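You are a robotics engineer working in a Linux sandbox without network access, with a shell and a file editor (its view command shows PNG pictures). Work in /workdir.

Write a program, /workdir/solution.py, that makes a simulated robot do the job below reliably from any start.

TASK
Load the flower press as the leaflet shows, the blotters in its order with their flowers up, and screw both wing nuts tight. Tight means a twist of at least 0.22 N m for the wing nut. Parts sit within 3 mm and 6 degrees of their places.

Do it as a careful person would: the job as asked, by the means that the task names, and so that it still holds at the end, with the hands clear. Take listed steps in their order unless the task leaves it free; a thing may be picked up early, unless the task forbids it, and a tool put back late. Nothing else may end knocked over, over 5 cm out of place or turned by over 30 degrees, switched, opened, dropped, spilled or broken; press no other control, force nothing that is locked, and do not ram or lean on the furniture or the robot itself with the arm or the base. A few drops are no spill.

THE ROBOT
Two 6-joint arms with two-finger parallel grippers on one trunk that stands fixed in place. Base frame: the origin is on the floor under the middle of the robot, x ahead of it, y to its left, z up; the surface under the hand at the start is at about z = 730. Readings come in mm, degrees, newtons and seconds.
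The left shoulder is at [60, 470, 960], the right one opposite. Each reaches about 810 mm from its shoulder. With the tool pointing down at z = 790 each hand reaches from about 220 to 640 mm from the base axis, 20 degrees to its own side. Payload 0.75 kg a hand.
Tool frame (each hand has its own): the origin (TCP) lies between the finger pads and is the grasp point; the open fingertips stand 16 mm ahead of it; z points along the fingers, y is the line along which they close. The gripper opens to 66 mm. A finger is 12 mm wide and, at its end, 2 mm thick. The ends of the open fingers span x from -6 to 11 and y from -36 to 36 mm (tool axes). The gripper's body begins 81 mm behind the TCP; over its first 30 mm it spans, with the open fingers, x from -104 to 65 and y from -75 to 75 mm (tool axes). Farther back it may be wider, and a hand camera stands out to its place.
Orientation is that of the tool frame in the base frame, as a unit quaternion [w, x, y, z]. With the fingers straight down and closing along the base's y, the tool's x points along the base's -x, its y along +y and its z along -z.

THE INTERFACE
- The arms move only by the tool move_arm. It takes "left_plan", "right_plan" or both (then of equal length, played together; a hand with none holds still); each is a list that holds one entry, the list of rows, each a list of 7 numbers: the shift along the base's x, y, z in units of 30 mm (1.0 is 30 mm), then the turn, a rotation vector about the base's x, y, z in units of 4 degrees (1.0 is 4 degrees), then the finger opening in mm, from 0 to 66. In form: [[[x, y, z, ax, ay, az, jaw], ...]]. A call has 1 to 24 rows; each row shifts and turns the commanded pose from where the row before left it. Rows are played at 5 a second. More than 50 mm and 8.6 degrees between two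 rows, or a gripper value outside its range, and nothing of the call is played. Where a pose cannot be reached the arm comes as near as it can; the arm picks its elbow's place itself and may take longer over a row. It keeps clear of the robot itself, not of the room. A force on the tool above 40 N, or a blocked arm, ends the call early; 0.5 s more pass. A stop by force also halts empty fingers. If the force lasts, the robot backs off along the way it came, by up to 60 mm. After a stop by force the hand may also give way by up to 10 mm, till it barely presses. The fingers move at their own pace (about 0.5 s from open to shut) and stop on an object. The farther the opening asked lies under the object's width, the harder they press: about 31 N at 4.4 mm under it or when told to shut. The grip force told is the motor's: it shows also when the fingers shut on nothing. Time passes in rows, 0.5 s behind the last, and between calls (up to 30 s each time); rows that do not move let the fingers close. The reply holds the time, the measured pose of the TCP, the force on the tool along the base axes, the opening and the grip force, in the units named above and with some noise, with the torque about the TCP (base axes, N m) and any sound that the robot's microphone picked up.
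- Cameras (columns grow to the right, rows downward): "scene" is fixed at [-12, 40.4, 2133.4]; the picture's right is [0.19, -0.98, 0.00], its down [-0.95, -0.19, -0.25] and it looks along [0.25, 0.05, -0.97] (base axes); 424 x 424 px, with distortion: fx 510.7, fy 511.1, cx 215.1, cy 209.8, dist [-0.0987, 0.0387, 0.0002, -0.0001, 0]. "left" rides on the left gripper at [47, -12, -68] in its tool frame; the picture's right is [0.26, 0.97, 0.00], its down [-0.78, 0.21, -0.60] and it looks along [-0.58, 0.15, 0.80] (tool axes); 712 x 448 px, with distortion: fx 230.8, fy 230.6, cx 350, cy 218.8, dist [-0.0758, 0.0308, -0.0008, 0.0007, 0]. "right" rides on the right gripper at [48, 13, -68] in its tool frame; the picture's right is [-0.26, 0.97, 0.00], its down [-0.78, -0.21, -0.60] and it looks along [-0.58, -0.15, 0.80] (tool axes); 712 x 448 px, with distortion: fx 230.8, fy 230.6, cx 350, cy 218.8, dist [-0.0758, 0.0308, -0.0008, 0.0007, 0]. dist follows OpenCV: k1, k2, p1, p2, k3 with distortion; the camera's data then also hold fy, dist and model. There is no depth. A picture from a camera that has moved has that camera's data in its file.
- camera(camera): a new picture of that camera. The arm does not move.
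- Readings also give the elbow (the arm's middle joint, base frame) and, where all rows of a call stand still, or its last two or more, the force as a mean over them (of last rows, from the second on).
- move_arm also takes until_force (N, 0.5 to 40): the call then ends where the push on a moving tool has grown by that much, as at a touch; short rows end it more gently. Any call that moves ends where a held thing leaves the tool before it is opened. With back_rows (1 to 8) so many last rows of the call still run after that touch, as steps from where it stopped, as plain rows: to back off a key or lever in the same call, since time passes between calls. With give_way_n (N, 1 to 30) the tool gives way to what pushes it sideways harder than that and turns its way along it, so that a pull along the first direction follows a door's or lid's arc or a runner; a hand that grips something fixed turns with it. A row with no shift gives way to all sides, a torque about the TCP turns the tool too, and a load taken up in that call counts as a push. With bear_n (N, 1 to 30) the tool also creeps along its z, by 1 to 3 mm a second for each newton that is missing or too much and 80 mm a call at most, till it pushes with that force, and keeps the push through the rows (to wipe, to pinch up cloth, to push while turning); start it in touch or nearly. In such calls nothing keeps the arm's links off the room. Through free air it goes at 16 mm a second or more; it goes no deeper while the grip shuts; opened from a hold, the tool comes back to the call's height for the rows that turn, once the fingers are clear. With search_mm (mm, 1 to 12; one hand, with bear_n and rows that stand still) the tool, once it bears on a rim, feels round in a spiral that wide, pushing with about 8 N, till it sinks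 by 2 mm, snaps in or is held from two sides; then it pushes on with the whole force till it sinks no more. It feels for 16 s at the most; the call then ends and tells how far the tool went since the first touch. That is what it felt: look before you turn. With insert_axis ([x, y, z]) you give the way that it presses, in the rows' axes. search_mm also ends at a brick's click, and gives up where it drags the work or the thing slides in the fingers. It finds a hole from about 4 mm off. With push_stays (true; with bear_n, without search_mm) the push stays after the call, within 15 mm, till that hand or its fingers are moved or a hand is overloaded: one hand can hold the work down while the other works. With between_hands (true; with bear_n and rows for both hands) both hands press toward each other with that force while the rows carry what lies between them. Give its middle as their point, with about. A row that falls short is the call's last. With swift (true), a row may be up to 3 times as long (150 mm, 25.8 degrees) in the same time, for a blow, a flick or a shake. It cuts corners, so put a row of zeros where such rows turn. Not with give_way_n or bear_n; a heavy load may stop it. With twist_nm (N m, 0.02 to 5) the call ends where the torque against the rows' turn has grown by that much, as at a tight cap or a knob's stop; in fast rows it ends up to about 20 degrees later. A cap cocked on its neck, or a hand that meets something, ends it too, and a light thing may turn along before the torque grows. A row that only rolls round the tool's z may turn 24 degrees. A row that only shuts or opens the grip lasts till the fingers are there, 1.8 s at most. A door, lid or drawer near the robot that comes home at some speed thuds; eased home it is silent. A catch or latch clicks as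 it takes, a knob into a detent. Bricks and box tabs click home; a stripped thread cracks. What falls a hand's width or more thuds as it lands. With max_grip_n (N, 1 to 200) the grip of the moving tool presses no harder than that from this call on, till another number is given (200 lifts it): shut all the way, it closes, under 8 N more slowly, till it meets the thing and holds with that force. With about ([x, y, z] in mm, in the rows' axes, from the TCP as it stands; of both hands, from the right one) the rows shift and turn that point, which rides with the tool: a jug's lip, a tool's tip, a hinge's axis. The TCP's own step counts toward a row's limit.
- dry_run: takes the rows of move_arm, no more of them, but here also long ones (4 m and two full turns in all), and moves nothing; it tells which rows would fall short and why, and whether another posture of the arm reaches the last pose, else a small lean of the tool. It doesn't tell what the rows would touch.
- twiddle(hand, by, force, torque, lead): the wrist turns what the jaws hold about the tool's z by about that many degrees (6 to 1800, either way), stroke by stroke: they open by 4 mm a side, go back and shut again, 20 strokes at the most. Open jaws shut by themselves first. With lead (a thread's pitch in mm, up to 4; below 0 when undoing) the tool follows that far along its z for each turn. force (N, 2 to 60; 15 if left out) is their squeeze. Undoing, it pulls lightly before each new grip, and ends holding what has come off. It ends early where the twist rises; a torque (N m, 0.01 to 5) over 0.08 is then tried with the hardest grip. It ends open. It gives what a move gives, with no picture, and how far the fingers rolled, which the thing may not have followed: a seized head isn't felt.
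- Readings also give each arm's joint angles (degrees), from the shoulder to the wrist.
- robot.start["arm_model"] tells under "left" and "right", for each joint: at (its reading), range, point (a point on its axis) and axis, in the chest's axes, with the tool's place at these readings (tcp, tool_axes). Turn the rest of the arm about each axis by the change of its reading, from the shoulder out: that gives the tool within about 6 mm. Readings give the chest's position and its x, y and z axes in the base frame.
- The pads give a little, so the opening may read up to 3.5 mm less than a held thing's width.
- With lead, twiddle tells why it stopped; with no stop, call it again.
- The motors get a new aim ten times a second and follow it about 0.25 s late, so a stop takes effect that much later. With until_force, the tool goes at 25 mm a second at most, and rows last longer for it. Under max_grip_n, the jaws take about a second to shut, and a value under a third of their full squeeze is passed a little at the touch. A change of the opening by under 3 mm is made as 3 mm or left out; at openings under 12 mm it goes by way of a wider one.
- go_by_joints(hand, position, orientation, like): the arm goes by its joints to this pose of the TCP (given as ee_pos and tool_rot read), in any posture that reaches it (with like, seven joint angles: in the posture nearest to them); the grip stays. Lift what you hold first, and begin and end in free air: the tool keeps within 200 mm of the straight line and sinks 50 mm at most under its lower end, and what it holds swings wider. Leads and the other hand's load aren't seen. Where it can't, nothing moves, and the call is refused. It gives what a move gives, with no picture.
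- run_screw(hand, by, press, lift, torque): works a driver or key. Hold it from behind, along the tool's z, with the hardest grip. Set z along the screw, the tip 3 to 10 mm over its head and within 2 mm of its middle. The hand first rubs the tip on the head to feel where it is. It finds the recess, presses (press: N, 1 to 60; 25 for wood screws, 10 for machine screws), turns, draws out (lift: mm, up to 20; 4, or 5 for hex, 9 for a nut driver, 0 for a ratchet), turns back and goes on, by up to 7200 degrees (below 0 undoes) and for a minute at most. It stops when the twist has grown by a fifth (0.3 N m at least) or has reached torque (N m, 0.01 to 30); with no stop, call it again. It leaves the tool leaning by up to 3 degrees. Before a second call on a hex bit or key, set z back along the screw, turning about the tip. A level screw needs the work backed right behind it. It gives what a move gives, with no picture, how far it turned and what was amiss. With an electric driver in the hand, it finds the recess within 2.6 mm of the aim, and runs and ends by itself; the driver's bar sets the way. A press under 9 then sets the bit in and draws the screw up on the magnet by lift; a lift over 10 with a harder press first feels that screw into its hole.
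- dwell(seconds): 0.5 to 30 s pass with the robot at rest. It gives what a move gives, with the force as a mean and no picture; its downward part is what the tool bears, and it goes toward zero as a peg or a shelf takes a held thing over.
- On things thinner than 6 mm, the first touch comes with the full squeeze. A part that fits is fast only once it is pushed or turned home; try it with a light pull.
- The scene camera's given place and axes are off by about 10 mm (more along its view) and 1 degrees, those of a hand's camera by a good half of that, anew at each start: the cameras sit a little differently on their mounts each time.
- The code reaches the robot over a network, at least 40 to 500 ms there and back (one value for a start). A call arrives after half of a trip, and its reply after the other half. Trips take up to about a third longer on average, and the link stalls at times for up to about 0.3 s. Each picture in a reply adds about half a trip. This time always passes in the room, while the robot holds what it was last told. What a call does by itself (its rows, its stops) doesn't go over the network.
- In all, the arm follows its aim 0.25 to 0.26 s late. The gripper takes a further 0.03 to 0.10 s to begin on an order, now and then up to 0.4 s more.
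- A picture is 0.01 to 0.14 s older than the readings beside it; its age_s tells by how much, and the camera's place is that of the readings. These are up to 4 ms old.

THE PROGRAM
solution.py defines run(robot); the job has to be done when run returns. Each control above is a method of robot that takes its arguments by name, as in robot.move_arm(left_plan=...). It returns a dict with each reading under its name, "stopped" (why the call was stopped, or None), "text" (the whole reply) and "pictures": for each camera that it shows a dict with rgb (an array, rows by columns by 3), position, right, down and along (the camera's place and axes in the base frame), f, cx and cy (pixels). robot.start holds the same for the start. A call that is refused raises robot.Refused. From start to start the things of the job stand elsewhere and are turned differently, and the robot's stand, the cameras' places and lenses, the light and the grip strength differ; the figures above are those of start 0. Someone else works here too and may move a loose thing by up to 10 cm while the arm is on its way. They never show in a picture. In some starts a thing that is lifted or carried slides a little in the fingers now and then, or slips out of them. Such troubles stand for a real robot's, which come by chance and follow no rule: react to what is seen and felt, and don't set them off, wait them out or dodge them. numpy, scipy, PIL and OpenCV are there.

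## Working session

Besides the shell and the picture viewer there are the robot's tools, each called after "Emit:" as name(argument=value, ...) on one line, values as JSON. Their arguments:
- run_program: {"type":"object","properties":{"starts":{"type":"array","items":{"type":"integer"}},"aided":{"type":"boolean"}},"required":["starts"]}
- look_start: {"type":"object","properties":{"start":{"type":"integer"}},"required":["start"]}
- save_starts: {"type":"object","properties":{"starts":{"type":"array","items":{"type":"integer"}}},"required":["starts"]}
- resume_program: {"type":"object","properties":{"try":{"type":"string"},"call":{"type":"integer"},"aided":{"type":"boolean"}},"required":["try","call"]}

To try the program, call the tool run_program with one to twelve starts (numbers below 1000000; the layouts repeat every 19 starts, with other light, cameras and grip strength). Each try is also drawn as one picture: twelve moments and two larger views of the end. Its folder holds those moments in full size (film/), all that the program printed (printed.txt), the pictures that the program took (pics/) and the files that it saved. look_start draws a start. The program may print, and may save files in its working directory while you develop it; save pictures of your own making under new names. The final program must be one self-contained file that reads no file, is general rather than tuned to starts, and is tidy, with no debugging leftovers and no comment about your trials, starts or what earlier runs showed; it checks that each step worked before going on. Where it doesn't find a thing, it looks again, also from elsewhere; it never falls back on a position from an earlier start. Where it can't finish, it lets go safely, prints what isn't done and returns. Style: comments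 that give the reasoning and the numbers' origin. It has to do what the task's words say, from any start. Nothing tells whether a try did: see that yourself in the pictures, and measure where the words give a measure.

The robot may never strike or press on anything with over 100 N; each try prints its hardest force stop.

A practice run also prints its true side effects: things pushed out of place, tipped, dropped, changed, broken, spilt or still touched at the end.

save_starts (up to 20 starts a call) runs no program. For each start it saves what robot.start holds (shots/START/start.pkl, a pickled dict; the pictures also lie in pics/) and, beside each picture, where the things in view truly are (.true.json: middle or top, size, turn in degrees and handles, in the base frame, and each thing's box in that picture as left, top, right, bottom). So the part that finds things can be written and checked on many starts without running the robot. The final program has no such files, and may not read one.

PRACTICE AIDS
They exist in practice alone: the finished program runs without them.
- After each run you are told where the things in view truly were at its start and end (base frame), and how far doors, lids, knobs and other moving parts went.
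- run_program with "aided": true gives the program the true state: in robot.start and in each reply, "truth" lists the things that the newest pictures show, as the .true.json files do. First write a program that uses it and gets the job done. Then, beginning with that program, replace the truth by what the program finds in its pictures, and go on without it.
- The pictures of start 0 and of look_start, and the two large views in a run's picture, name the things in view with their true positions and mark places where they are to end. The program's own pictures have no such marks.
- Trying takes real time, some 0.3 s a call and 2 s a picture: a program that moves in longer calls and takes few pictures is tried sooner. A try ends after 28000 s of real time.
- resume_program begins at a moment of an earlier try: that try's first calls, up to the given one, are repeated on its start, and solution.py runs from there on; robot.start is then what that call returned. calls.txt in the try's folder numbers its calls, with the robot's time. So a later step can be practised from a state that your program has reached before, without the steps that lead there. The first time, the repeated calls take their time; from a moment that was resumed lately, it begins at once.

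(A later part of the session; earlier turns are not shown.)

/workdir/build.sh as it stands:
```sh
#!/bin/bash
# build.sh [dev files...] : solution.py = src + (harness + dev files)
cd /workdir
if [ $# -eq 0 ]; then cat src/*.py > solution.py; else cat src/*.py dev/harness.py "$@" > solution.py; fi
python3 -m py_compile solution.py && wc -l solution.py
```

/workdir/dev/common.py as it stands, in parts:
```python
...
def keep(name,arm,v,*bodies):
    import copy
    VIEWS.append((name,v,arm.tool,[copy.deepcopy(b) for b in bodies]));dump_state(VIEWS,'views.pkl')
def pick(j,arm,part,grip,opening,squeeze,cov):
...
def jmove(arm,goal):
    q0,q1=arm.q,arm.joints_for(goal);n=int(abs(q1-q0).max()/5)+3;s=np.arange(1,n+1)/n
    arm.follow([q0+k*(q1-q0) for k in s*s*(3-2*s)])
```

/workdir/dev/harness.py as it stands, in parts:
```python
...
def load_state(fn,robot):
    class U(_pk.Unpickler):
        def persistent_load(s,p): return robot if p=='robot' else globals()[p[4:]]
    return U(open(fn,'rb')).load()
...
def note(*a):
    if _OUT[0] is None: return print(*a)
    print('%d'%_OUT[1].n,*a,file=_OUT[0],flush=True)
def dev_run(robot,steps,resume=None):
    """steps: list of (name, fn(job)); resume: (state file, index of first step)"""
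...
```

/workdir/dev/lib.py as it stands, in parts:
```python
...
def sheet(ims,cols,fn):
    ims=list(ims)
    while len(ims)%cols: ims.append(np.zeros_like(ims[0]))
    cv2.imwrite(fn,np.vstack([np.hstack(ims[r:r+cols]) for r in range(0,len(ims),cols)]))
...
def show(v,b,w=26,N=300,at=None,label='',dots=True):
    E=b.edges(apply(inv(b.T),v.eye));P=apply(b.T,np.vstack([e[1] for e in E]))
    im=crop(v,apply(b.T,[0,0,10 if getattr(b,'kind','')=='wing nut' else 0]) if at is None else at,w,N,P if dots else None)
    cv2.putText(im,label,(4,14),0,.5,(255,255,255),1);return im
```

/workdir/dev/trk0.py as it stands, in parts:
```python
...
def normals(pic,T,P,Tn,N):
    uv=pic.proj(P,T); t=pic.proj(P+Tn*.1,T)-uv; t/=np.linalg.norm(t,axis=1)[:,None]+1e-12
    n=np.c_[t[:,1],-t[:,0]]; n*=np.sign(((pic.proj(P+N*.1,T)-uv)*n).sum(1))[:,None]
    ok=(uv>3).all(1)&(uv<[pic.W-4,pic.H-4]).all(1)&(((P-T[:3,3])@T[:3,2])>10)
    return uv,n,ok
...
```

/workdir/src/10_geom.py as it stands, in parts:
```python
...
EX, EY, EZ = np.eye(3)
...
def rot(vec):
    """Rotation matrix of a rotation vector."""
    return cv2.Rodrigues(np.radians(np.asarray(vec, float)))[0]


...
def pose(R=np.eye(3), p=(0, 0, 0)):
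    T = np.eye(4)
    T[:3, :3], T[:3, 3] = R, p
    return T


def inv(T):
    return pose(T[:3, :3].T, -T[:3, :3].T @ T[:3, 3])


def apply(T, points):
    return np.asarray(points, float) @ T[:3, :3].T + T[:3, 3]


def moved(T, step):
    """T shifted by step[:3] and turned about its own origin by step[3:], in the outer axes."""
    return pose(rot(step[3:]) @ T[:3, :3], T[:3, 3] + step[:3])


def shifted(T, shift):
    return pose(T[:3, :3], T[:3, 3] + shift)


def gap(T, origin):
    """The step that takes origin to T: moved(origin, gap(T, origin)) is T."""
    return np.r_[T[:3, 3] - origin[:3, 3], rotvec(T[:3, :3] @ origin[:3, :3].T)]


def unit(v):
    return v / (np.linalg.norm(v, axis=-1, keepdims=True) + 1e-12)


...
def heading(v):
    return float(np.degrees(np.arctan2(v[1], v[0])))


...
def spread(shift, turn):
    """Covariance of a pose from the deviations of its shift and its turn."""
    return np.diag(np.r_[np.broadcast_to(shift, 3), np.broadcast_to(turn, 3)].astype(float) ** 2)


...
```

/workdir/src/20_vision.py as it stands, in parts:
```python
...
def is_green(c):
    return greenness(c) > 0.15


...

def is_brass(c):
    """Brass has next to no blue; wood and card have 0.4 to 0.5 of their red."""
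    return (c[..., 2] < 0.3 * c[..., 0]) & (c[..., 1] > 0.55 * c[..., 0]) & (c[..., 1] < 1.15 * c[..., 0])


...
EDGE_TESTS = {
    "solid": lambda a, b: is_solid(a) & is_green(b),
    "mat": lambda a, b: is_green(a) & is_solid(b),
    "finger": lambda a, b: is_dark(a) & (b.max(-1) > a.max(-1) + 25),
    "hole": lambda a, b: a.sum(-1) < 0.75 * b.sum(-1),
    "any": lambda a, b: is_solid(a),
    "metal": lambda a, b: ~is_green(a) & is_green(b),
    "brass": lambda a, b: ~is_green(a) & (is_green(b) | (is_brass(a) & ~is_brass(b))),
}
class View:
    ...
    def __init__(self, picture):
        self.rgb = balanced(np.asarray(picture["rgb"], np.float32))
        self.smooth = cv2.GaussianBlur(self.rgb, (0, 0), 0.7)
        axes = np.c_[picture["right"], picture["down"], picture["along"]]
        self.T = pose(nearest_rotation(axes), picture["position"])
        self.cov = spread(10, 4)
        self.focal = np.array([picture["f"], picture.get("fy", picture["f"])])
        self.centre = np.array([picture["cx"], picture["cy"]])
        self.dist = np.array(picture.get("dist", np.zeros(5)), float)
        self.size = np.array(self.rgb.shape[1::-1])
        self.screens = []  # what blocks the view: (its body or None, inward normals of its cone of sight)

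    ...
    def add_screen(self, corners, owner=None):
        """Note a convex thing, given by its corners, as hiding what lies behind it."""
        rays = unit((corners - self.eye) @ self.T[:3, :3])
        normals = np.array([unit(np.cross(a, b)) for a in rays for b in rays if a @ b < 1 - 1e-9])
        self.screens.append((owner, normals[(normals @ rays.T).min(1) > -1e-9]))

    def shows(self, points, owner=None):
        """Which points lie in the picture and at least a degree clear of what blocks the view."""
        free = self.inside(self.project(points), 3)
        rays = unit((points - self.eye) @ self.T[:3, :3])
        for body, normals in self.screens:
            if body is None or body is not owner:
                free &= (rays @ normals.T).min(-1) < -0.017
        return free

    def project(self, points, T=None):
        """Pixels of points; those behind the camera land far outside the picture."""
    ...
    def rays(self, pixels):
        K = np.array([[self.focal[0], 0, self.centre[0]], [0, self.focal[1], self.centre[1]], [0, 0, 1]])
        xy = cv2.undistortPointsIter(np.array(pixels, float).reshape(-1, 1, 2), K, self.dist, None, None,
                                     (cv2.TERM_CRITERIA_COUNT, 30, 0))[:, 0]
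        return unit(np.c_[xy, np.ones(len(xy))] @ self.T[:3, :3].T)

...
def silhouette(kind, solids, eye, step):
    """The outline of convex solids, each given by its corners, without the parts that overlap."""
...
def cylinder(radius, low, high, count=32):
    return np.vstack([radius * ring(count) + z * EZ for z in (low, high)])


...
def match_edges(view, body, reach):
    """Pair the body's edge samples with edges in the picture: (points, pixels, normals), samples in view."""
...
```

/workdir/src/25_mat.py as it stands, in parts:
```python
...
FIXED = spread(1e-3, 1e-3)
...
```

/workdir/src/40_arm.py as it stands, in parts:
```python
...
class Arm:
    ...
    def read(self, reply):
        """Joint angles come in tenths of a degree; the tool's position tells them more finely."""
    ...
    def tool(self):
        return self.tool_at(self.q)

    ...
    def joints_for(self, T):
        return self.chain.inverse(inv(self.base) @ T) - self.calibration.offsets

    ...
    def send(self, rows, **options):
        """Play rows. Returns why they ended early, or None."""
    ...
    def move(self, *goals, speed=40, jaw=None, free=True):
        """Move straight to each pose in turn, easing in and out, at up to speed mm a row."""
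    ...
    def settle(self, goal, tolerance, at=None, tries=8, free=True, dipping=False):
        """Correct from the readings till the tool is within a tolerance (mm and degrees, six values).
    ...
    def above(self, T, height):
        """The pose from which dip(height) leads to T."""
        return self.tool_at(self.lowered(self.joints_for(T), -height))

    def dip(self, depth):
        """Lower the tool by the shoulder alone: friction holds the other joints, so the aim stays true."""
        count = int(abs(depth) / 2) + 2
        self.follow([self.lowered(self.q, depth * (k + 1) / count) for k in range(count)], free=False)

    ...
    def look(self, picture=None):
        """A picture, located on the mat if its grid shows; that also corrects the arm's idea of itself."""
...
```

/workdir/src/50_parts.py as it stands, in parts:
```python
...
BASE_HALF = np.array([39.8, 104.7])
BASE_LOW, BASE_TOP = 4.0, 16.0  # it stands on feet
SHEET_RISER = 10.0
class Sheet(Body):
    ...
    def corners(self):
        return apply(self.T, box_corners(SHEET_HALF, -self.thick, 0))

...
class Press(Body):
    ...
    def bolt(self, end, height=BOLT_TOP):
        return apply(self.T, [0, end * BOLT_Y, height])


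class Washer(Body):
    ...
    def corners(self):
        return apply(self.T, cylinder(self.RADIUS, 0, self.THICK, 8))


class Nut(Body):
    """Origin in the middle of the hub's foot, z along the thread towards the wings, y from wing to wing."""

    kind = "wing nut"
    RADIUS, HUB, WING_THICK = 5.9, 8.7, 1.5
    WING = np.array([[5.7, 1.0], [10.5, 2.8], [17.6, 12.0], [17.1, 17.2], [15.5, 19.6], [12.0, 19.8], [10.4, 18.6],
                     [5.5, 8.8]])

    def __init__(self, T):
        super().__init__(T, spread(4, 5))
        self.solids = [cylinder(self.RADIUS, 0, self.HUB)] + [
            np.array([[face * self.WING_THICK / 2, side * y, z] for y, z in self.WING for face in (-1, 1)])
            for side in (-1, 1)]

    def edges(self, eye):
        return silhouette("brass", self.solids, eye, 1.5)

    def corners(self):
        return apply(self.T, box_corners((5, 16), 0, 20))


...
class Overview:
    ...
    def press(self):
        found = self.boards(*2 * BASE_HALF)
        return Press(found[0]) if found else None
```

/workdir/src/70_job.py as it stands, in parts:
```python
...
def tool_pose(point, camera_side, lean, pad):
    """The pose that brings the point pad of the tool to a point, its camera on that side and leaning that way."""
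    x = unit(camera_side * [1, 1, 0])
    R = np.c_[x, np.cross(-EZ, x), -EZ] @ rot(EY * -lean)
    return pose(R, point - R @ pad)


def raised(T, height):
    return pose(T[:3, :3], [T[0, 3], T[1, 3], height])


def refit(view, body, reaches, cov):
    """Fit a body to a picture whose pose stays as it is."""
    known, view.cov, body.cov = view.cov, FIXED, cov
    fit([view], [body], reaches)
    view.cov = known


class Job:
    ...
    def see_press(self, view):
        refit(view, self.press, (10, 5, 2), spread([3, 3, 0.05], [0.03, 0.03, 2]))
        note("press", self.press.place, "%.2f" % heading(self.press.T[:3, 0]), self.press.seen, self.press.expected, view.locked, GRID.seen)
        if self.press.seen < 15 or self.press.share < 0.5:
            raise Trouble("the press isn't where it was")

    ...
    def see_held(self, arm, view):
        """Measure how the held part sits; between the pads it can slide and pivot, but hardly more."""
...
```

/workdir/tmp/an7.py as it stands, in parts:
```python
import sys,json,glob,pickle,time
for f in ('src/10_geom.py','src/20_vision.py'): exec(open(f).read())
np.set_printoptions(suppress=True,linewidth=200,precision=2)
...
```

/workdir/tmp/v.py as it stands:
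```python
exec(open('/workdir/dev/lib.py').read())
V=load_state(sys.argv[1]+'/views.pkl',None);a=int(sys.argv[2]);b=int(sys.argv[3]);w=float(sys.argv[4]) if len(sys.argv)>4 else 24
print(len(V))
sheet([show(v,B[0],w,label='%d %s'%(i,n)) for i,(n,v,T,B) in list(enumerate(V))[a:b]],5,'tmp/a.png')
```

View /workdir/tmp/a.png

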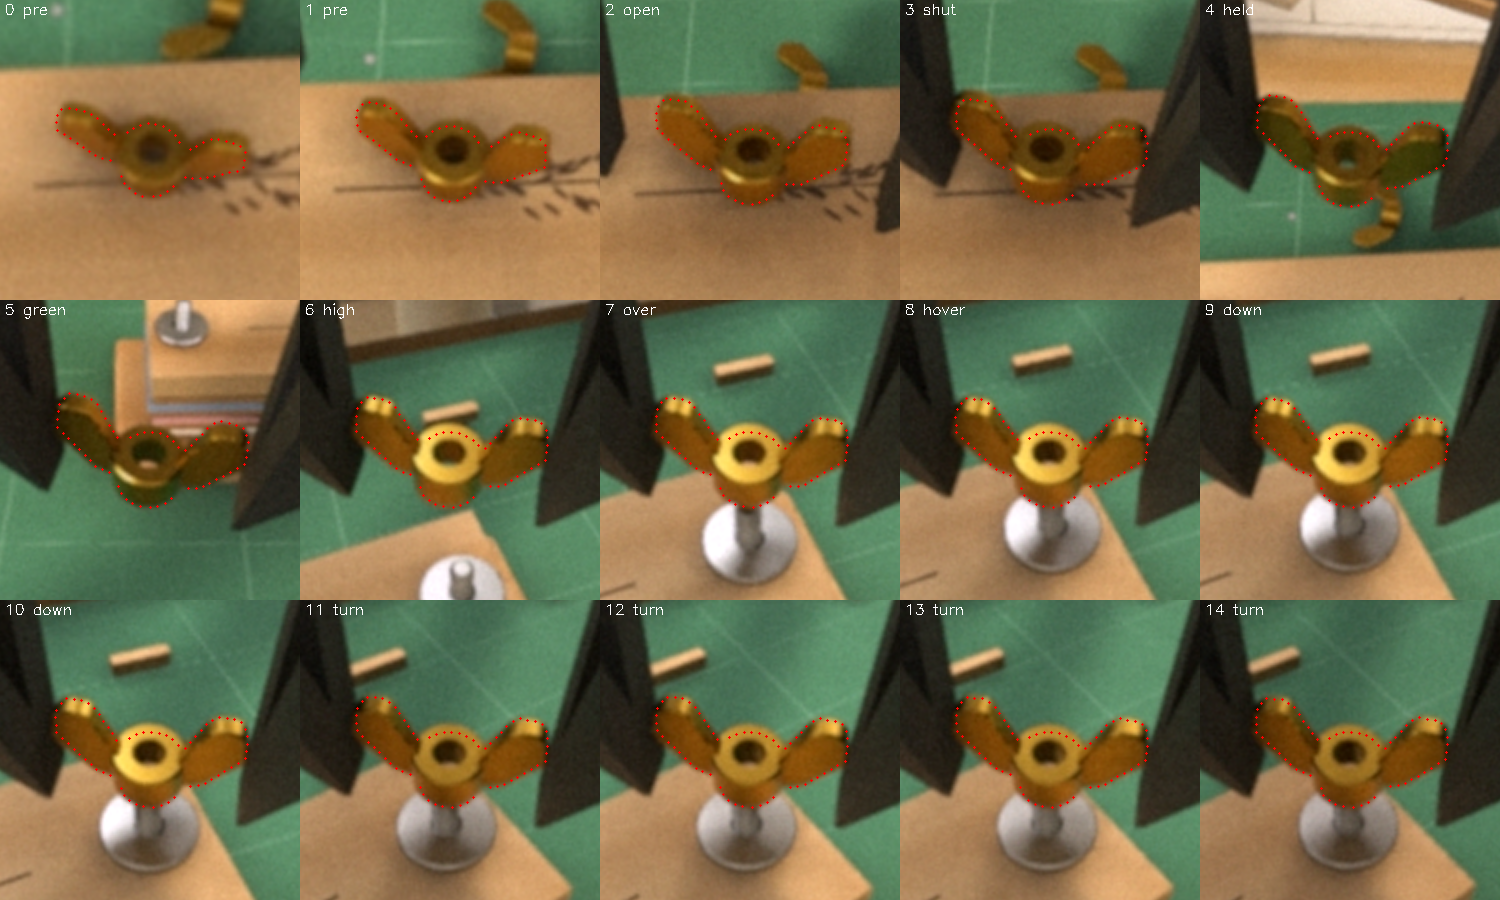

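```bash
cd /workdir; ls -t tmp | head -30; cat > tmp/z.py <<'E'
exec(open('/workdir/dev/lib.py').read())
V=load_state('runs/018_start1/views.pkl',None);W=load_state('runs/017_start1/views.pkl',None)
print([(i,n) for i,(n,*_) in enumerate(W)])
ims=[show(V[i][1],V[i][3][0],21,500,dots=False) for i in (2,6,8)]+[show(W[i][1],W[i][3][0],21,500,dots=False) for i in (3,4,9)]
sheet(ims,3,'tmp/a.png')
E
python3 tmp/z.py
```

```text
a.png
t27.py
v.py
t26.py
t25.py
t24.py
t23.py
t22.py
t21.py
t20.py
t11.py
t10.py
t9.py
views6.pkl
t7.py
t8.py
t6.py
t5.py
t4.py
t3.py
t2.py
k_5r.png
k_5l.png
k_4r.png
k_4l.png
k_3r.png
k_3l.png
k_2r.png
k_2l.png
k_1r.png
[(0, 'first'), (1, 'first'), (2, 'pre'), (3, 'pre'), (4, 'open'), (5, 'shut'), (6, 'held'), (7, 'over'), (8, 'hover'), (9, 'down'), (10, 'open'), (11, 'back')]
```

View /workdir/tmp/a.png

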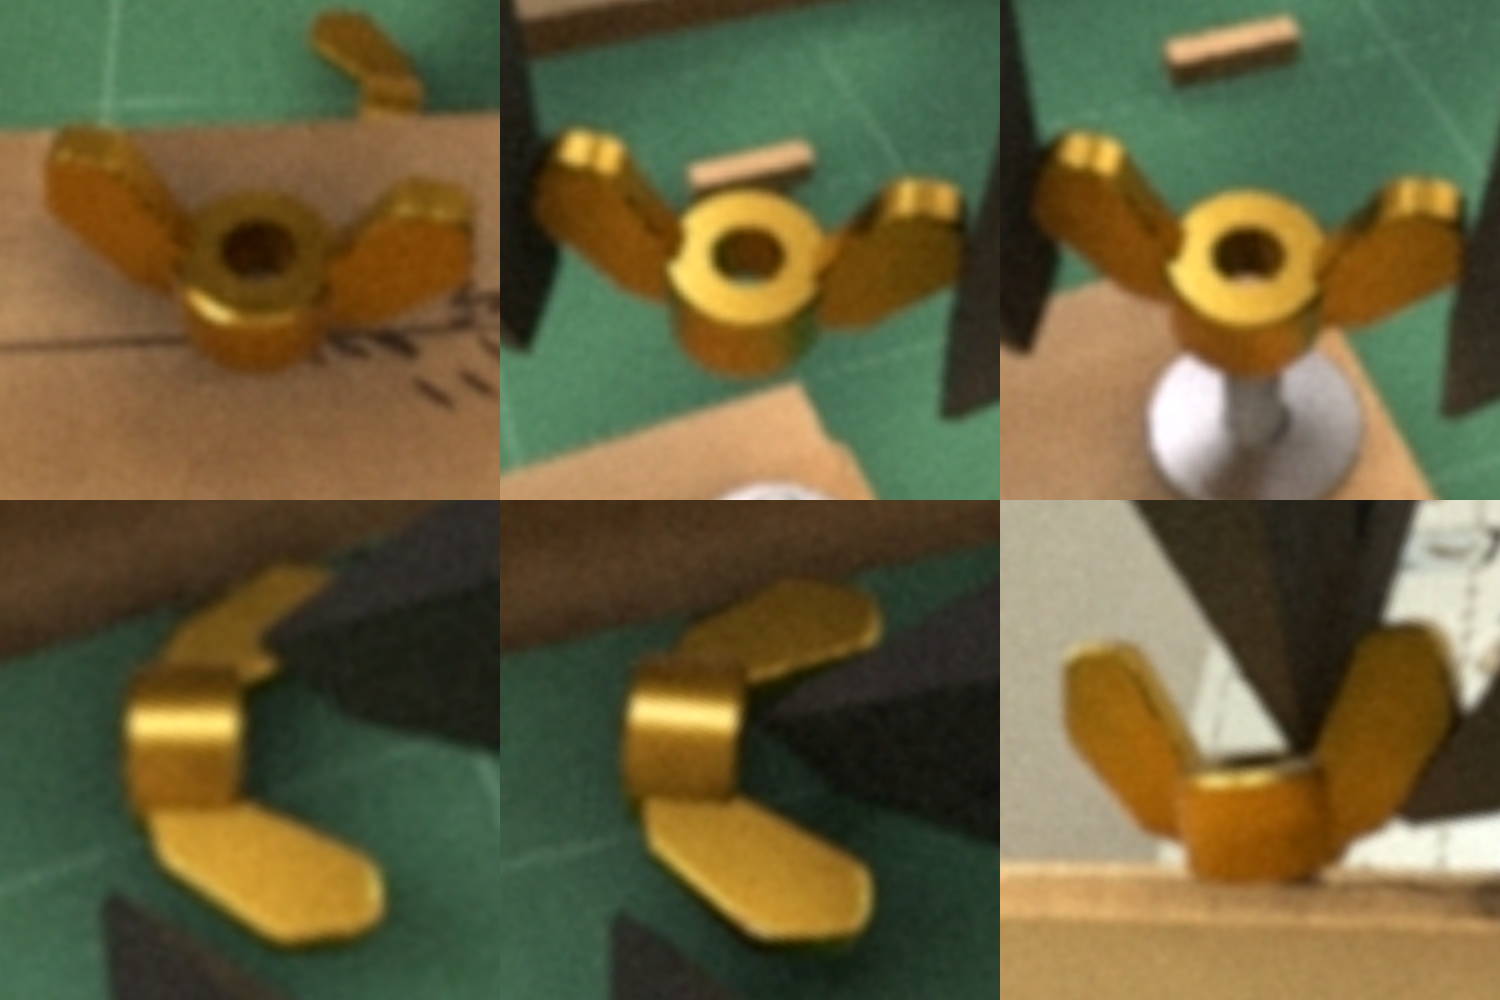

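```bash
cd /workdir; cat > tmp/t30.py <<'E'
exec(open('/workdir/dev/lib.py').read())
from scipy.optimize import least_squares
V=load_state('runs/018_start1/views.pkl',None);W=load_state('runs/017_start1/views.pkl',None)
EDGE_TESTS['brass']=lambda a,b:(a[...,2]<0.48*a[...,1])&(b[...,2]/(b[...,1]+1)>a[...,2]/(a[...,1]+1)+0.15)&(b.max(-1)>45)
class N2(Body):
    def __init__(s,T,p):
        super().__init__(T,spread(4,5));s.set(p)
    def set(s,p):
        s.p=p;r,h,t=p[:3];wing=p[4:].reshape(-1,2)
        s.solids=[cylinder(r,0,h)]+[np.array([[f*t/2,sd*y,z] for y,z in wing for f in (-1,1)]) for sd in (-1,1)]
    def edges(s,eye): return silhouette('brass',s.solids,eye,1.0)
p0=np.r_[6.2,9.3,2.6,3,Nut.WING.ravel()]
groups=[]
def grp(items,inhand=False,fix=None):
    vs=[]
    for n,v,T,B in items:
        v.screens=[s for s in v.screens if False];v.cov=FIXED
        if inhand: v.T=inv(T)@v.T
        vs.append(v)
    n,v,T,B=items[-1]
    groups.append([vs,N2(inv(T)@B[0].T if inhand else B[0].T,p0),fix])
grp([V[i] for i in (0,1,2)],fix=spread([3,3,.5],[.3,.3,5]))
grp([V[i] for i in (5,6,7,8,11)],True,spread([2,1,3],[.7,6,1]))
grp([W[i] for i in (0,2,3,4)],fix=spread([3,3,1],[5,5,5]))
grp([W[i] for i in (6,7,8,9)],True,spread([3,3,3],[5,5,5]))
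priors=[g[1].T.copy() for g in groups]
# start the in-hand pose without pitch
g=groups[1];T=g[1].T;c=apply(T,[0,0,14]);R=np.c_[np.sign(T[0,0])*EX,np.sign(T[1,1])*EY,-EZ];g[1].T=pose(R,c-R@[0,0,14]);priors[1]=g[1].T.copy();g[2]=spread([2,1,3],[.7,.7,1])
p=p0.copy()
def sdist(b,v,px):
    # signed distance of pixels to the union outline
    D=[]
    for S in b.solids:
        h=cv2.convexHull((v.project(apply(b.T,S))).astype(np.float32),returnPoints=False)[:,0];P=v.project(apply(b.T,S))[h]
        e=np.roll(P,-1,0)-P;n=unit(e[:,::-1]*[1,-1]);n*=np.sign(((P-P.mean(0))*n).sum(1))[:,None]
        D.append(((px[:,None]-P)*n).sum(-1).max(1))
    return np.min(D,0)
for reach in (5,4,3,2,2):
    M=[[match_edges(v,g[1],reach)[0][1] for v in g[0]] for g in groups];T0=[g[1].T for g in groups]
    def res(x):
        r=[(x[:len(p)]-p0)/1.5]
        for k,g in enumerate(groups):
            g[1].set(x[:len(p)]);g[1].T=moved(T0[k],x[len(p)+6*k:][:6]);r.append(gap(g[1].T,priors[k])/np.sqrt(np.diag(g[2]))*.5)
            r+=[sdist(g[1],v,m) for v,m in zip(g[0],M[k]) if len(m)]
        return np.concatenate(r)
    s=least_squares(res,np.r_[p,np.zeros(6*len(groups))],loss='cauchy',f_scale=.5,diff_step=None,max_nfev=15);r=res(s.x);p=s.x[:len(p)]
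    print(reach,len(r),np.median(abs(r)).round(2),p)
for g,T in zip(groups,priors): print(g[1].place,g[1].T[:3,2],gap(g[1].T,T))
sheet([show(v,g[1],24,300,at=apply(g[1].T,[0,0,10])) for g in groups for v in g[0]][:15],5,'tmp/a.png')
E
time python3 tmp/t30.py
```

```text
5 1305 0.21 [ 6.94  8.66  3.55  3.    5.94  1.21 10.71  3.08 17.66 12.25 16.98 17.97 15.39 19.53 12.29 19.85 10.61 18.5   5.71  8.78]
4 1330 0.22 [ 6.97  8.62  3.65  3.    5.63  1.2  10.81  3.16 17.62 12.3  17.03 17.9  15.06 19.72 12.36 19.82 10.64 18.68  5.78  8.67]
3 1304 0.21 [ 6.96  8.63  3.65  3.    5.62  1.27 10.66  2.96 17.63 12.25 17.02 17.89 15.73 19.25 12.87 19.87 10.86 18.9   5.73  8.69]
2 1266 0.2 [ 6.95  8.67  3.59  3.    5.62  1.25 10.67  2.96 17.63 12.21 17.04 17.8  15.52 19.44 12.93 19.83 10.9  18.98  5.69  8.7 ]
2 1272 0.2 [ 6.95  8.67  3.61  3.    5.61  1.3  10.65  2.94 17.63 12.21 17.07 17.73 15.67 19.31 13.09 19.83 10.88 18.94  5.71  8.7 ]
[21.88 25.85 56.13] [-0.  0.  1.] [ 0.59 -0.65  0.13 -0.07 -0.01  1.52]
[-1.81  0.53 20.07] [ 0.01 -0.04 -1.  ] [-0.13  0.85  0.4  -2.49 -0.3  -0.68]
[-156.61   21.27    6.92] [0.33 0.94 0.01] [-0.2   0.62 -0.56  2.62 -6.85  0.  ]
[13.34  3.59 25.43] [-0.55  0.55 -0.63] [ -3.5   -0.3    3.79  -8.47  -6.86 -12.23]
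real	0m42.489s
user	0m47.112s
sys	0m0.680s
```

View /workdir/tmp/a.png

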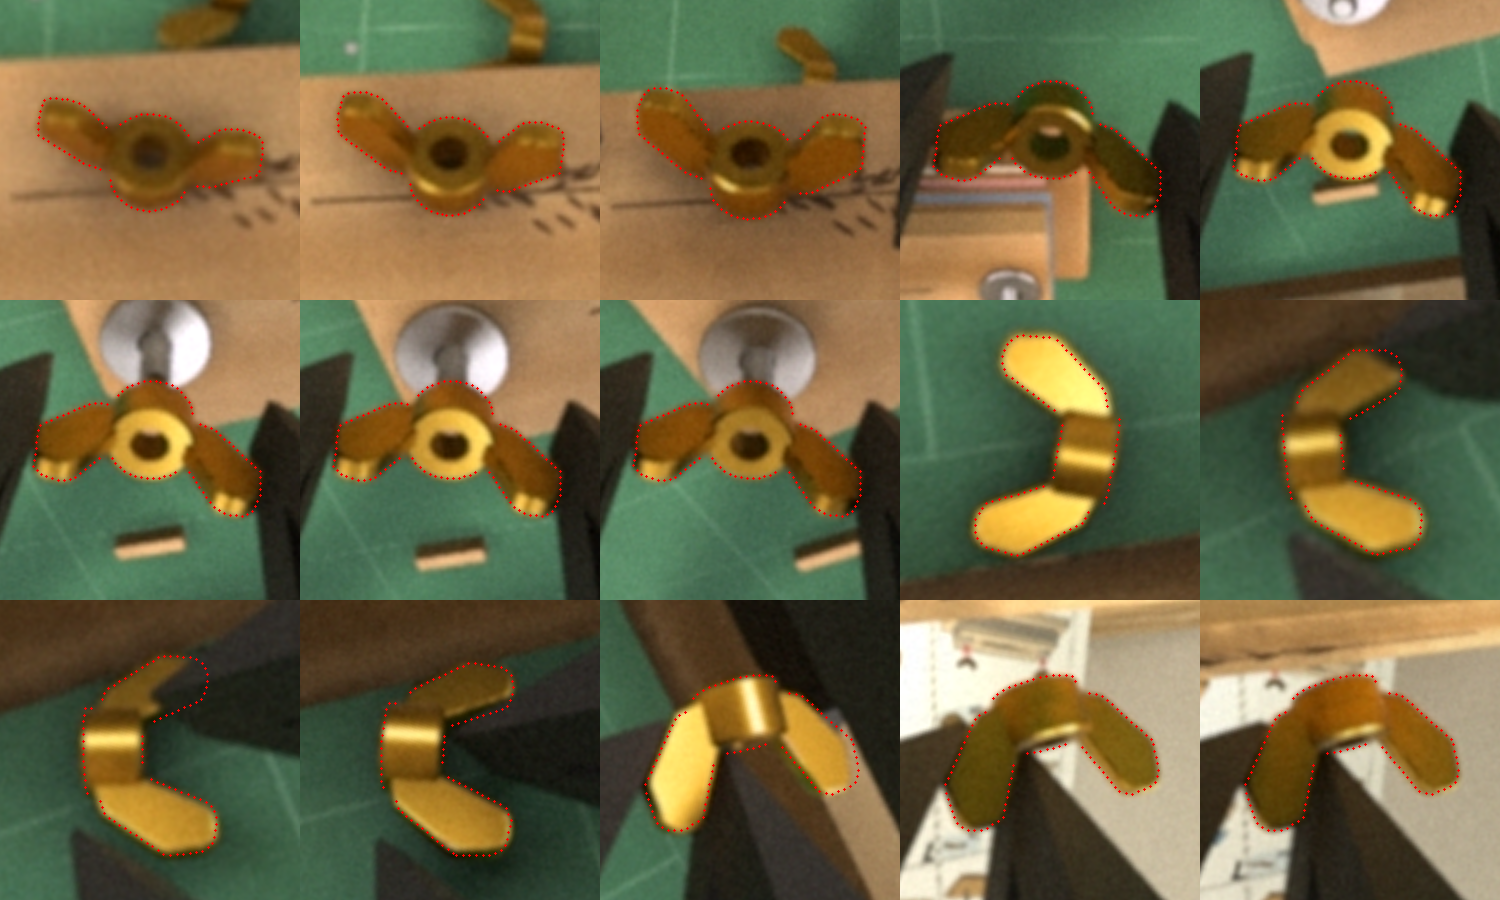

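```bash
cd /workdir; python3 - <<'E'
import re
s=open('src/50_parts.py').read()
s=s.replace("RADIUS, HUB, WING_THICK = 5.9, 8.7, 1.5","RADIUS, HUB, WING_THICK = 7.0, 8.7, 3.6")
s=s.replace("""    WING = np.array([[5.7, 1.0], [10.5, 2.8], [17.6, 12.0], [17.1, 17.2], [15.5, 19.6], [12.0, 19.8], [10.4, 18.6],
                     [5.5, 8.8]])""","""    WING = np.array([[5.6, 1.3], [10.7, 3.0], [17.6, 12.2], [17.1, 17.8], [15.6, 19.4], [13.0, 19.8], [10.9, 18.9],
                     [5.7, 8.7]])""")
s=s.replace("BASE_LOW, BASE_TOP = 4.0, 16.0  # it stands on feet","BASE_LOW, BASE_TOP = 4.0, 16.0  # it stands on feet")
open('src/50_parts.py','w').write(s)
s=open('src/20_vision.py').read()
s=s.replace('''def is_brass(c):
    """Brass has next to no blue; wood and card have 0.4 to 0.5 of their red."""
    return (c[..., 2] < 0.3 * c[..., 0]) & (c[..., 1] > 0.55 * c[..., 0]) & (c[..., 1] < 1.15 * c[..., 0])
''','''def blueness(c):
    """Blue over green: under 0.45 for brass, whatever it mirrors; 0.55 to 0.65 for wood, 0.73 for the mat."""
    return c[..., 2] / (c[..., 1] + 1)
''')
s=s.replace('''    "brass": lambda a, b: ~is_green(a) & (is_green(b) | (is_brass(a) & ~is_brass(b))),''','''    "brass": lambda a, b: (blueness(a) < 0.48) & (blueness(b) > blueness(a) + 0.15) & (b.max(-1) > 45),''')
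open('src/20_vision.py','w').write(s)
E
cat > tmp/t31.py <<'E'
exec(open('/workdir/dev/lib.py').read())
V=load_state('runs/018_start1/views.pkl',None)
for i,(n,v,T,B) in enumerate(V):
    v.screens=[];nut=Nut(B[0].T)
    if i>3:
        H=inv(T)@nut.T;c=apply(H,[0,0,14]);R=np.c_[np.sign(H[0,0])*EX,np.sign(H[1,1])*EY,-EZ];nut.T=T@pose(R,c-R@[0,0,14])
    refit(v,nut,(5,3,2,2),spread(3,[3,3,3]) if len(sys.argv)>1 else spread(3,[.5,.5,3]))
    H=inv(T)@nut.T
    print(i,n,nut.place,H[:3,3],H[:3,2],H[:3,1],nut.seen,nut.expected)
E
python3 tmp/t31.py; python3 tmp/t31.py free
```

```text
0 pre [22.22 25.88 55.43] [-2.65 -1.02 81.95] [ 0.01 -0.   -1.  ] [-0.02 -1.    0.  ] 55 60
1 pre [21.98 25.89 55.93] [-0.88 -0.35 44.2 ] [-0. -0. -1.] [-0.03 -1.    0.  ] 62 64
2 open [22.05 25.83 55.84] [-1.79 -0.9  21.62] [-0.  0. -1.] [-0.02 -1.   -0.  ] 63 65
3 shut [22.18 27.14 56.25] [-1.88  0.19 20.33] [-0.   -0.01 -1.  ] [ 0.01 -1.    0.01] 56 65
4 held [ 22.68  25.17 139.54] [-1.91  0.15 20.36] [-0.   -0.01 -1.  ] [ 0.01 -1.    0.01] 56 65
5 green [-88.27  89.11 106.21] [-1.95  0.24 20.43] [ 0.   -0.01 -1.  ] [ 0.01 -1.    0.01] 55 65
6 high [13.19 73.81 99.6 ] [-1.73  0.26 19.92] [ 0.   -0.01 -1.  ] [ 0.02 -1.    0.01] 50 65
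7 over [15.26 76.66 77.77] [-1.59  0.17 19.83] [ 0.   -0.01 -1.  ] [ 0.01 -1.    0.01] 54 65
8 hover [15.59 75.89 74.03] [-1.61  0.16 19.81] [ 0.   -0.01 -1.  ] [ 0.01 -1.    0.01] 53 65
9 down [14.72 76.94 71.57] [-1.53  0.13 19.69] [ 0.   -0.01 -1.  ] [ 0.01 -1.    0.01] 54 65
10 down [14.59 77.05 71.39] [-1.6   0.14 19.83] [ 0.   -0.01 -1.  ] [ 0.01 -1.    0.01] 55 65
11 turn [15.4  77.93 71.35] [-1.61  0.08 19.88] [ 0.   -0.01 -1.  ] [ 0.01 -1.    0.01] 55 65
12 turn [15.32 77.88 71.24] [-1.63  0.11 19.94] [-0.   -0.01 -1.  ] [ 0.01 -1.    0.01] 56 65
13 turn [15.23 77.74 71.19] [-1.58  0.18 19.96] [-0.   -0.01 -1.  ] [ 0.01 -1.    0.01] 56 65
14 turn [15.53 77.43 71.36] [-1.39  0.04 19.66] [-0.   -0.01 -1.  ] [ 0.01 -1.    0.01] 51 65
0 pre [22.21 25.97 55.54] [-2.61 -0.93 81.84] [ 0.01 -0.01 -1.  ] [-0.02 -1.    0.01] 54 60
1 pre [21.93 25.89 56.02] [-0.83 -0.37 44.11] [-0. -0. -1.] [-0.03 -1.    0.  ] 62 64
2 open [22.01 25.75 55.85] [-1.76 -0.99 21.6 ] [-0.01  0.01 -1.  ] [-0.02 -1.   -0.01] 64 65
3 shut [22.59 27.48 55.75] [-2.2   0.62 20.83] [-0.   -0.05 -1.  ] [-0.02 -1.    0.05] 55 64
4 held [ 23.03  25.61 139.18] [-2.15  0.66 20.72] [-0.01 -0.05 -1.  ] [-0.02 -1.    0.05] 54 64
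5 green [-87.99  89.36 105.96] [-2.17  0.55 20.68] [ 0.   -0.04 -1.  ] [-0.02 -1.    0.04] 56 65
6 high [12.88 73.67 99.37] [-1.89  0.54 20.17] [-0.   -0.04 -1.  ] [-0.02 -1.    0.04] 53 65
7 over [15.02 76.41 77.66] [-1.66  0.51 19.94] [-0.   -0.04 -1.  ] [-0.01 -1.    0.04] 55 64
8 hover [15.18 75.71 73.74] [-1.85  0.53 20.12] [-0.   -0.05 -1.  ] [-0.02 -1.    0.05] 55 64
9 down [14.22 76.78 71.2 ] [-1.84  0.53 20.1 ] [ 0.   -0.05 -1.  ] [-0.01 -1.    0.05] 55 64
10 down [14.23 76.82 71.13] [-1.76  0.52 20.09] [-0.01 -0.05 -1.  ] [-0.01 -1.    0.05] 56 65
11 turn [15.   77.7  71.19] [-1.72  0.53 20.05] [-0.   -0.05 -1.  ] [-0.01 -1.    0.05] 56 65
12 turn [14.99 77.65 71.08] [-1.69  0.51 20.11] [-0.01 -0.04 -1.  ] [-0.01 -1.    0.04] 57 65
13 turn [14.92 77.52 71.  ] [-1.63  0.56 20.15] [-0.02 -0.05 -1.  ] [-0.01 -1.    0.05] 58 65
14 turn [15.07 77.2  70.97] [-1.51  0.53 20.06] [-0.02 -0.05 -1.  ] [-0.02 -1.    0.05] 54 65
```

```bash
cd /workdir; python3 - <<'E'
s=open('src/20_vision.py').read()
s=s.replace('''        self.screens = []  # what blocks the view: (its body or None, inward normals of its cone of sight)''','''        self.screens = []  # what blocks the view: (its body or None, inward normals of its cone of sight, its top)''')
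s=s.replace('''normals[(normals @ rays.T).min(1) > -1e-9]))''','''normals[(normals @ rays.T).min(1) > -1e-9], corners[:, 2].max()))''')
s=s.replace('''        for body, normals in self.screens:
            if body is None or body is not owner:
                free &= (rays @ normals.T).min(-1) < -0.017''','''        for body, normals, top in self.screens:
            if body is None or body is not owner:
                free &= ((rays @ normals.T).min(-1) < -0.017) | (points[..., 2] > top - 1)''')
open('src/20_vision.py','w').write(s)
E
cat > dev/exp12.py <<'E'
def rd(arm): 
    r=arm.reply;h=arm.hand;return np.array(r[h+'_contact_force']),np.array(r[h+'_ft_torque'])
def regrasp(j):
    arm=j.arms[0];old=j.nut;nut=j.nut=Nut(shifted(old.T,[3,0,0]))
    opts=[]
    for s in (1,-1):
        g=tool_pose(np.array([0,0,14.]),s*EX,0,np.array([0,0,8.]));q=arm.joints_for(nut.T@g);opts.append((abs(q[5]),s,g))
    g=min(opts,key=lambda o:o[0])[2]
    jmove(arm,raised(nut.T@g,140))
    pick(j,arm,nut,g,50,31,spread([4,4,.4],[.3,.3,8]))
def miss(j,arm):
    nut=j.nut;nut.T=arm.tool@nut.in_hand;return nut.place-j.press.bolt(1)
def land(j):
    arm=j.arms[0];nut=arm.held;end=1
    note('in hand',nut.in_hand[:3,3],nut.in_hand[:3,2])
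    def tool_for(h,yaw): return pose(rot(EZ*yaw),j.press.bolt(end,h))@inv(nut.in_hand)
    yaw=min(range(0,360,5),key=lambda y:abs(arm.joints_for(tool_for(75,y))[5]-160));note(yaw,arm.joints_for(tool_for(75,yaw)))
    jmove(arm,tool_for(105,yaw));v=j.look(arm);j.see_press(v);j.see_held(arm,v);keep('high',arm,v,nut)
    note('in hand',nut.in_hand[:3,3],nut.in_hand[:3,2])
    arm.move(tool_for(78,yaw),speed=25);v=j.look(arm);keep('over',arm,v,nut)
    m=arm.settle(arm.above(tool_for(70.3,yaw),5),(.45,.45,3,1,1,5),j.press.bolt(end),12,dipping=True);note('hover %.1f'%m,miss(j,arm),*rd(arm))
    v=j.look(arm);keep('hover',arm,v,nut,j.press);note('seen',miss(j,arm))
    arm.dip(miss(j,arm)[2]+4);note('read',miss(j,arm),*rd(arm));v=j.look(arm);keep('down',arm,v,nut,j.press);note('down',miss(j,arm))
    if miss(j,arm)[2]>1.8:
        arm.dip(miss(j,arm)[2]+4);note('read',miss(j,arm),*rd(arm));v=j.look(arm);keep('down',arm,v,nut,j.press);note('down',miss(j,arm))
def turn(j):
    arm=j.arms[0];nut=arm.held
    for k in range(4):
        z=arm.command[:3,2];rows=[[0,0,0,*(z*16/4),0]]*5
        why=arm.send(rows);arm.command=arm.command@pose(rot(EZ*80))
        note('turn',why,arm.q[5].round(),miss(j,arm),*rd(arm),arm.opening);v=j.look(arm);j.see_held(arm,v);j.see_press(v);keep('turn',arm,v,nut);note('  seen',miss(j,arm),v.locked)
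def twid(j):
    arm=j.arms[0];nut=j.nut
    for k in range(2):
        r=j.robot.twiddle(hand='left',by=360,force=15,lead=1);arm.read(r);arm.held=None
        note(arm.q,miss(j,arm),*rd(arm),arm.opening);v=j.look(arm);keep('tw',arm,v,nut);note('  seen',miss(j,arm),v.locked)
def run(robot):
    steps=[None]*13+[('regrasp',regrasp),('land',land),('turn',turn),('twid',twid)]
    dev_run(robot,steps,'/workdir/runs/017_start1/s12_stand.pkl')
E
./build.sh dev/common.py dev/exp12.py
```

```text
1426 solution.py
```

Emit:
resume_program(try="017_start1", call=408)

```text
start 1: the program ran to its end; ended at 724 s after 38 calls; force stops 0; side effects: none; picture: runs/019_start1/film.png
truly, at the start (base frame, mm): corrugated card middle [256.0, 310.0, 751.0], turned -90.0 degrees; white blotter middle [339.0, -250.0, 751.0], turned -90.0 degrees; corrugated card middle [422.0, 310.0, 751.0], turned -90.0 degrees; pink blotter middle [504.0, -250.0, 751.0], turned -90.0 degrees; corrugated card middle [256.0, -250.0, 751.0], turned -90.0 degrees; blue blotter middle [339.0, 310.0, 751.0], turned -90.0 degrees; corrugated card middle [505.0, 310.0, 751.0], turned -90.0 degrees; press top board middle [422.0, -250.0, 755.0], turned -90.0 degrees; washer middle [275.0, 145.0, 748.0], turned -90.0 degrees; washer middle [275.0, -85.0, 748.0], turned -90.0 degrees; wing nut middle [229.0, 60.0, 746.0], turned 161.0 degrees; wing nut middle [472.0, 39.0, 746.0], turned 166.0 degrees; press base middle [400.0, 30.0, 774.0], turned -90.0 degrees; green craft board middle [380.0, 30.0, 739.0], turned -90.0 degrees; flower press leaflet middle [701.0, -51.0, 863.0], turned -94.0 degrees
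truly, at the end (base frame, mm): corrugated card middle [397.0, 33.0, 759.0], turned -87.0 degrees; white blotter middle [395.0, 31.0, 763.0], turned -88.0 degrees; corrugated card middle [395.0, 34.0, 766.0], turned -88.0 degrees; pink blotter middle [396.0, 32.0, 770.0], turned -88.0 degrees; corrugated card middle [396.0, 32.0, 781.0], turned -87.0 degrees; blue blotter middle [396.0, 33.0, 777.0], turned -88.0 degrees; corrugated card middle [396.0, 33.0, 773.0], turned -88.0 degrees; press top board middle [397.0, 33.0, 789.0], turned -87.0 degrees; washer middle [393.0, 109.0, 796.0], turned -89.0 degrees; washer middle [400.0, -42.0, 796.0], turned -88.0 degrees; wing nut middle [393.0, 109.0, 811.0], turned -114.0 degrees; wing nut middle [470.0, 39.0, 746.0], turned 165.0 degrees; press base middle [396.0, 33.0, 774.0], turned -87.0 degrees; green craft board middle [380.0, 30.0, 739.0], turned -90.0 degrees; flower press leaflet middle [701.0, -51.0, 863.0], turned -94.0 degrees; teal painting shirt middle [472.0, -729.0, 762.0], its own corners (two of the hem, then the upper outer ends) [[551.0, -725.0, 731.0], [479.0, -733.0, 731.0], [423.0, -631.0, 731.0], [527.0, -806.0, 731.0]], the middle of its top edge [388.0, -707.0, 735.0], 20% lying open
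done
```

```bash
cd /workdir; cat runs/019_start1/out.txt | cut -c1-420;  python3 tmp/v.py runs/019_start1 0 20 28
```

```text
408 ===== regrasp t=0
412 part [21.97 25.93 55.89] [-0. -0.  1.] 54 60 True
416 part [21.98 25.96 55.78] [-0. -0.  1.] 59 63 True
419 at grip [-0.07  0.22 -0.72 -0.3  -0.3  -0.04]
421 opening 34.6 28.5
424 held [-0.22  0.77 -0.02  0.32  0.13 -0.01] 0.98 50 True 346
424 saved after regrasp
424 ===== land t=614
424 in hand [-0.73  0.14 22.01] [-0.01 -0.01 -1.  ]
424 290 [ 49.3   37.62  77.61  -5.88  65.53 159.19]
427 press [19.82  0.41  0.3 ] 1.89 23 25 True 198
427 held [-0.17 -0.04  0.72  0.04  0.17  0.01] 1.00 50 True 198
427 in hand [-0.49  0.11 22.73] [-0.01 -0.01 -1.  ]
431 hover 0.3 [ 1.15 -1.16  5.52] [-1.7  2.4 -0.3] [-0.02  0.03 -0.01]
432 seen [ 0.21 -0.94  5.41]
433 read [-0.26  0.24 -1.87] [-1.9  2.3  3.5] [-0.12 -0.09  0.  ]
434 down [-0.99  0.34 -1.59]
434 saved after land
434 ===== turn t=630
435 turn None 81.0 [-0.52  0.14 -5.75] [ 1.7 -1.7  7.1] [-0.03  0.04  0.05] 34.6
436 held [ 0.14  0.02 -0.02 -0.54  1.29 -0.29] 1.00 50 True 223
436 press [18.57  0.7   0.3 ] 2.07 28 28 True 223
436   seen [ 0.14 -0.16 -5.62] True
437 turn None 1.0 [ 0.59  0.05 -5.95] [ 0.8 -1.2  6.5] [0.14 0.03 0.04] 34.6
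438 held [-0.27  0.14 -0.26 -0.52 -1.16 -0.14] 1.00 49 True 208
438 press [18.86  0.19  0.3 ] 2.00 66 66 True 208
438   seen [ 0.32 -0.02 -5.73] True
439 turn None -80.0 [-0.27  0.65 -5.39] [-1.8  1.9 -0.4] [-0.09 -0.26  0.01] 34.6
440 held [-0.03 -0.02  0.15  0.16 -0.46  0.09] 1.00 49 True 216
440 press [18.88  0.71  0.3 ] 2.52 46 52 True 216
440   seen [-0.09 -0.41 -5.69] True
441 turn None -160.0 [-1.6   1.09 -5.89] [-0.6  0.9 -0.4] [-0.07  0.17  0.07] 34.6
442 held [ 0.24 -0.08  0.03  0.15  1.49  0.14] 0.94 50 True 164
442 press [17.44  1.58  0.31] 2.74 37 42 True 164
442   seen [-0.35 -0.35 -6.09] True
442 saved after turn
442 ===== twid t=641
  [443 twiddle] fingers rolled: 360.0 | strokes: 4
443 [49.32 38.5  78.39 -5.69 65.09 21.6 ] [-0.24  0.35 -7.13] [-1.   0.1 -0.1] [0.04 0.07 0.03] 65.9
444   seen [-0.76  0.38 -7.18] True
  [445 twiddle] fingers rolled: 360.0 | strokes: 4
445 [49.08 38.61 78.48 -5.11 64.78 18.5 ] [-0.41  0.3  -8.31] [-0.3  0.4  0.8] [ 0.07  0.02 -0.01] 65.9
446   seen [-0.4   0.14 -8.55] True
446 saved after twid
15
```

View /workdir/tmp/a.png

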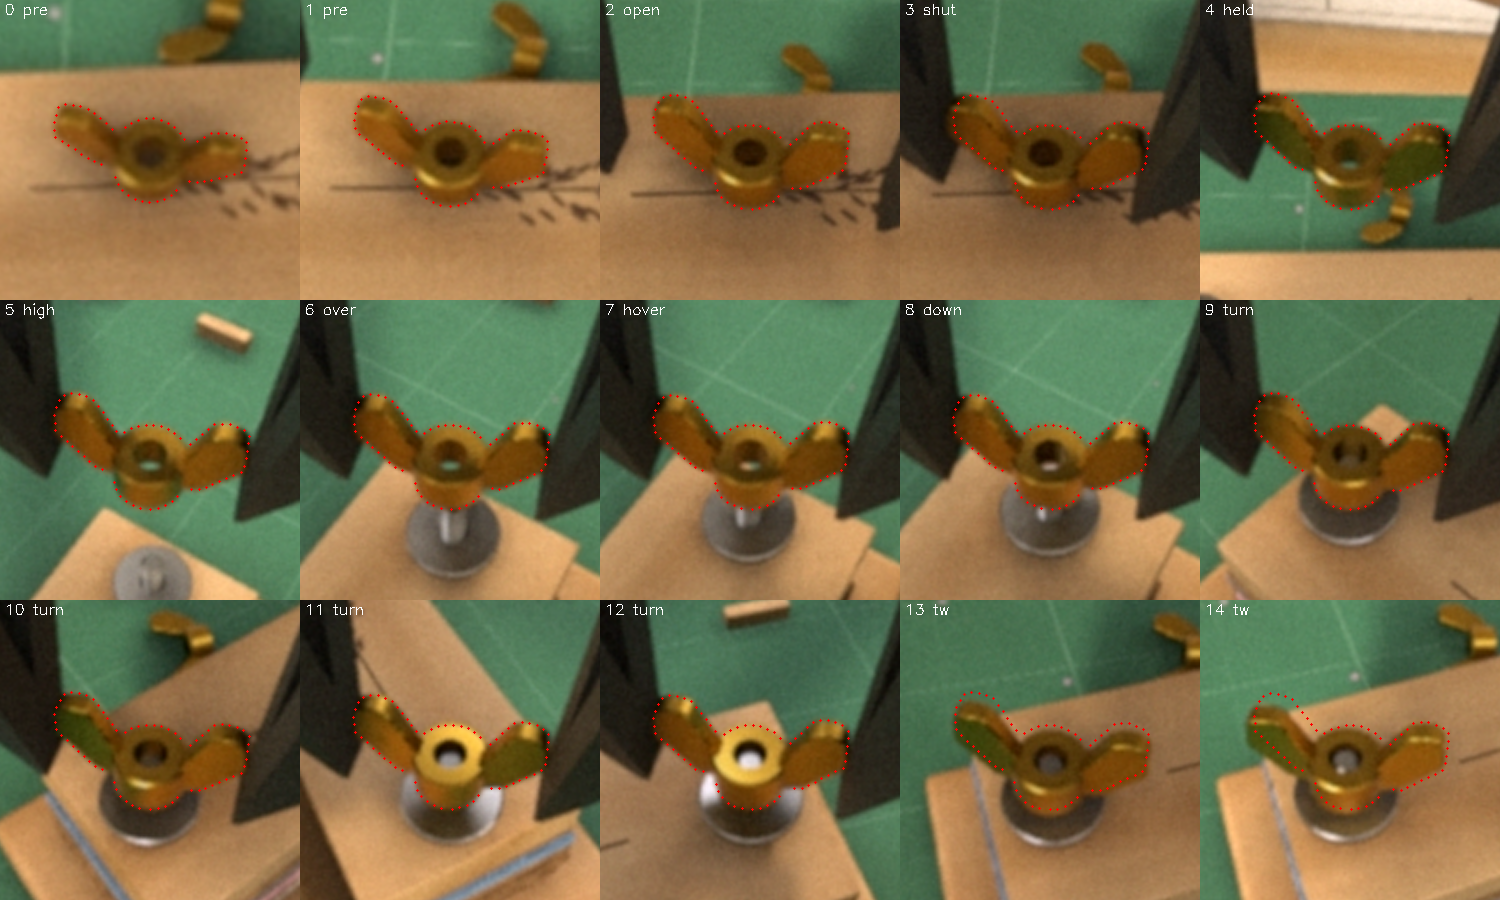

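```bash
cd /workdir
cat > dev/exp13.py <<'E'
def rd(arm): 
    r=arm.reply;h=arm.hand;return np.array(r[h+'_contact_force']),np.array(r[h+'_ft_torque'])
def miss(j,arm):
    nut=j.nut;nut.T=arm.tool@nut.in_hand;return nut.place-j.press.bolt(1)
def twid(j):
    arm=j.arms[0];nut=j.nut
    for k in range(3):
        r=j.robot.twiddle(hand='left',by=900,force=15,lead=1,torque=0.3);arm.read(r);arm.held=None
        note(r['stopped'],r['time'],arm.q,miss(j,arm),*rd(arm),arm.opening);v=j.look(arm);refit(v,nut,(8,4,2),spread(2,[.5,.5,15]));keep('tw',arm,v,nut);note('  seen',nut.place,heading(nut.T[:3,0]),v.locked)
        try: j.see_press(v)
        except Trouble as e: note(e)
def run(robot):
    steps=[None]*17+[('twid',twid)]
    dev_run(robot,steps,'/workdir/runs/019_start1/s16_twid.pkl')
E
./build.sh dev/common.py dev/exp13.py
```

```text
1401 solution.py
```

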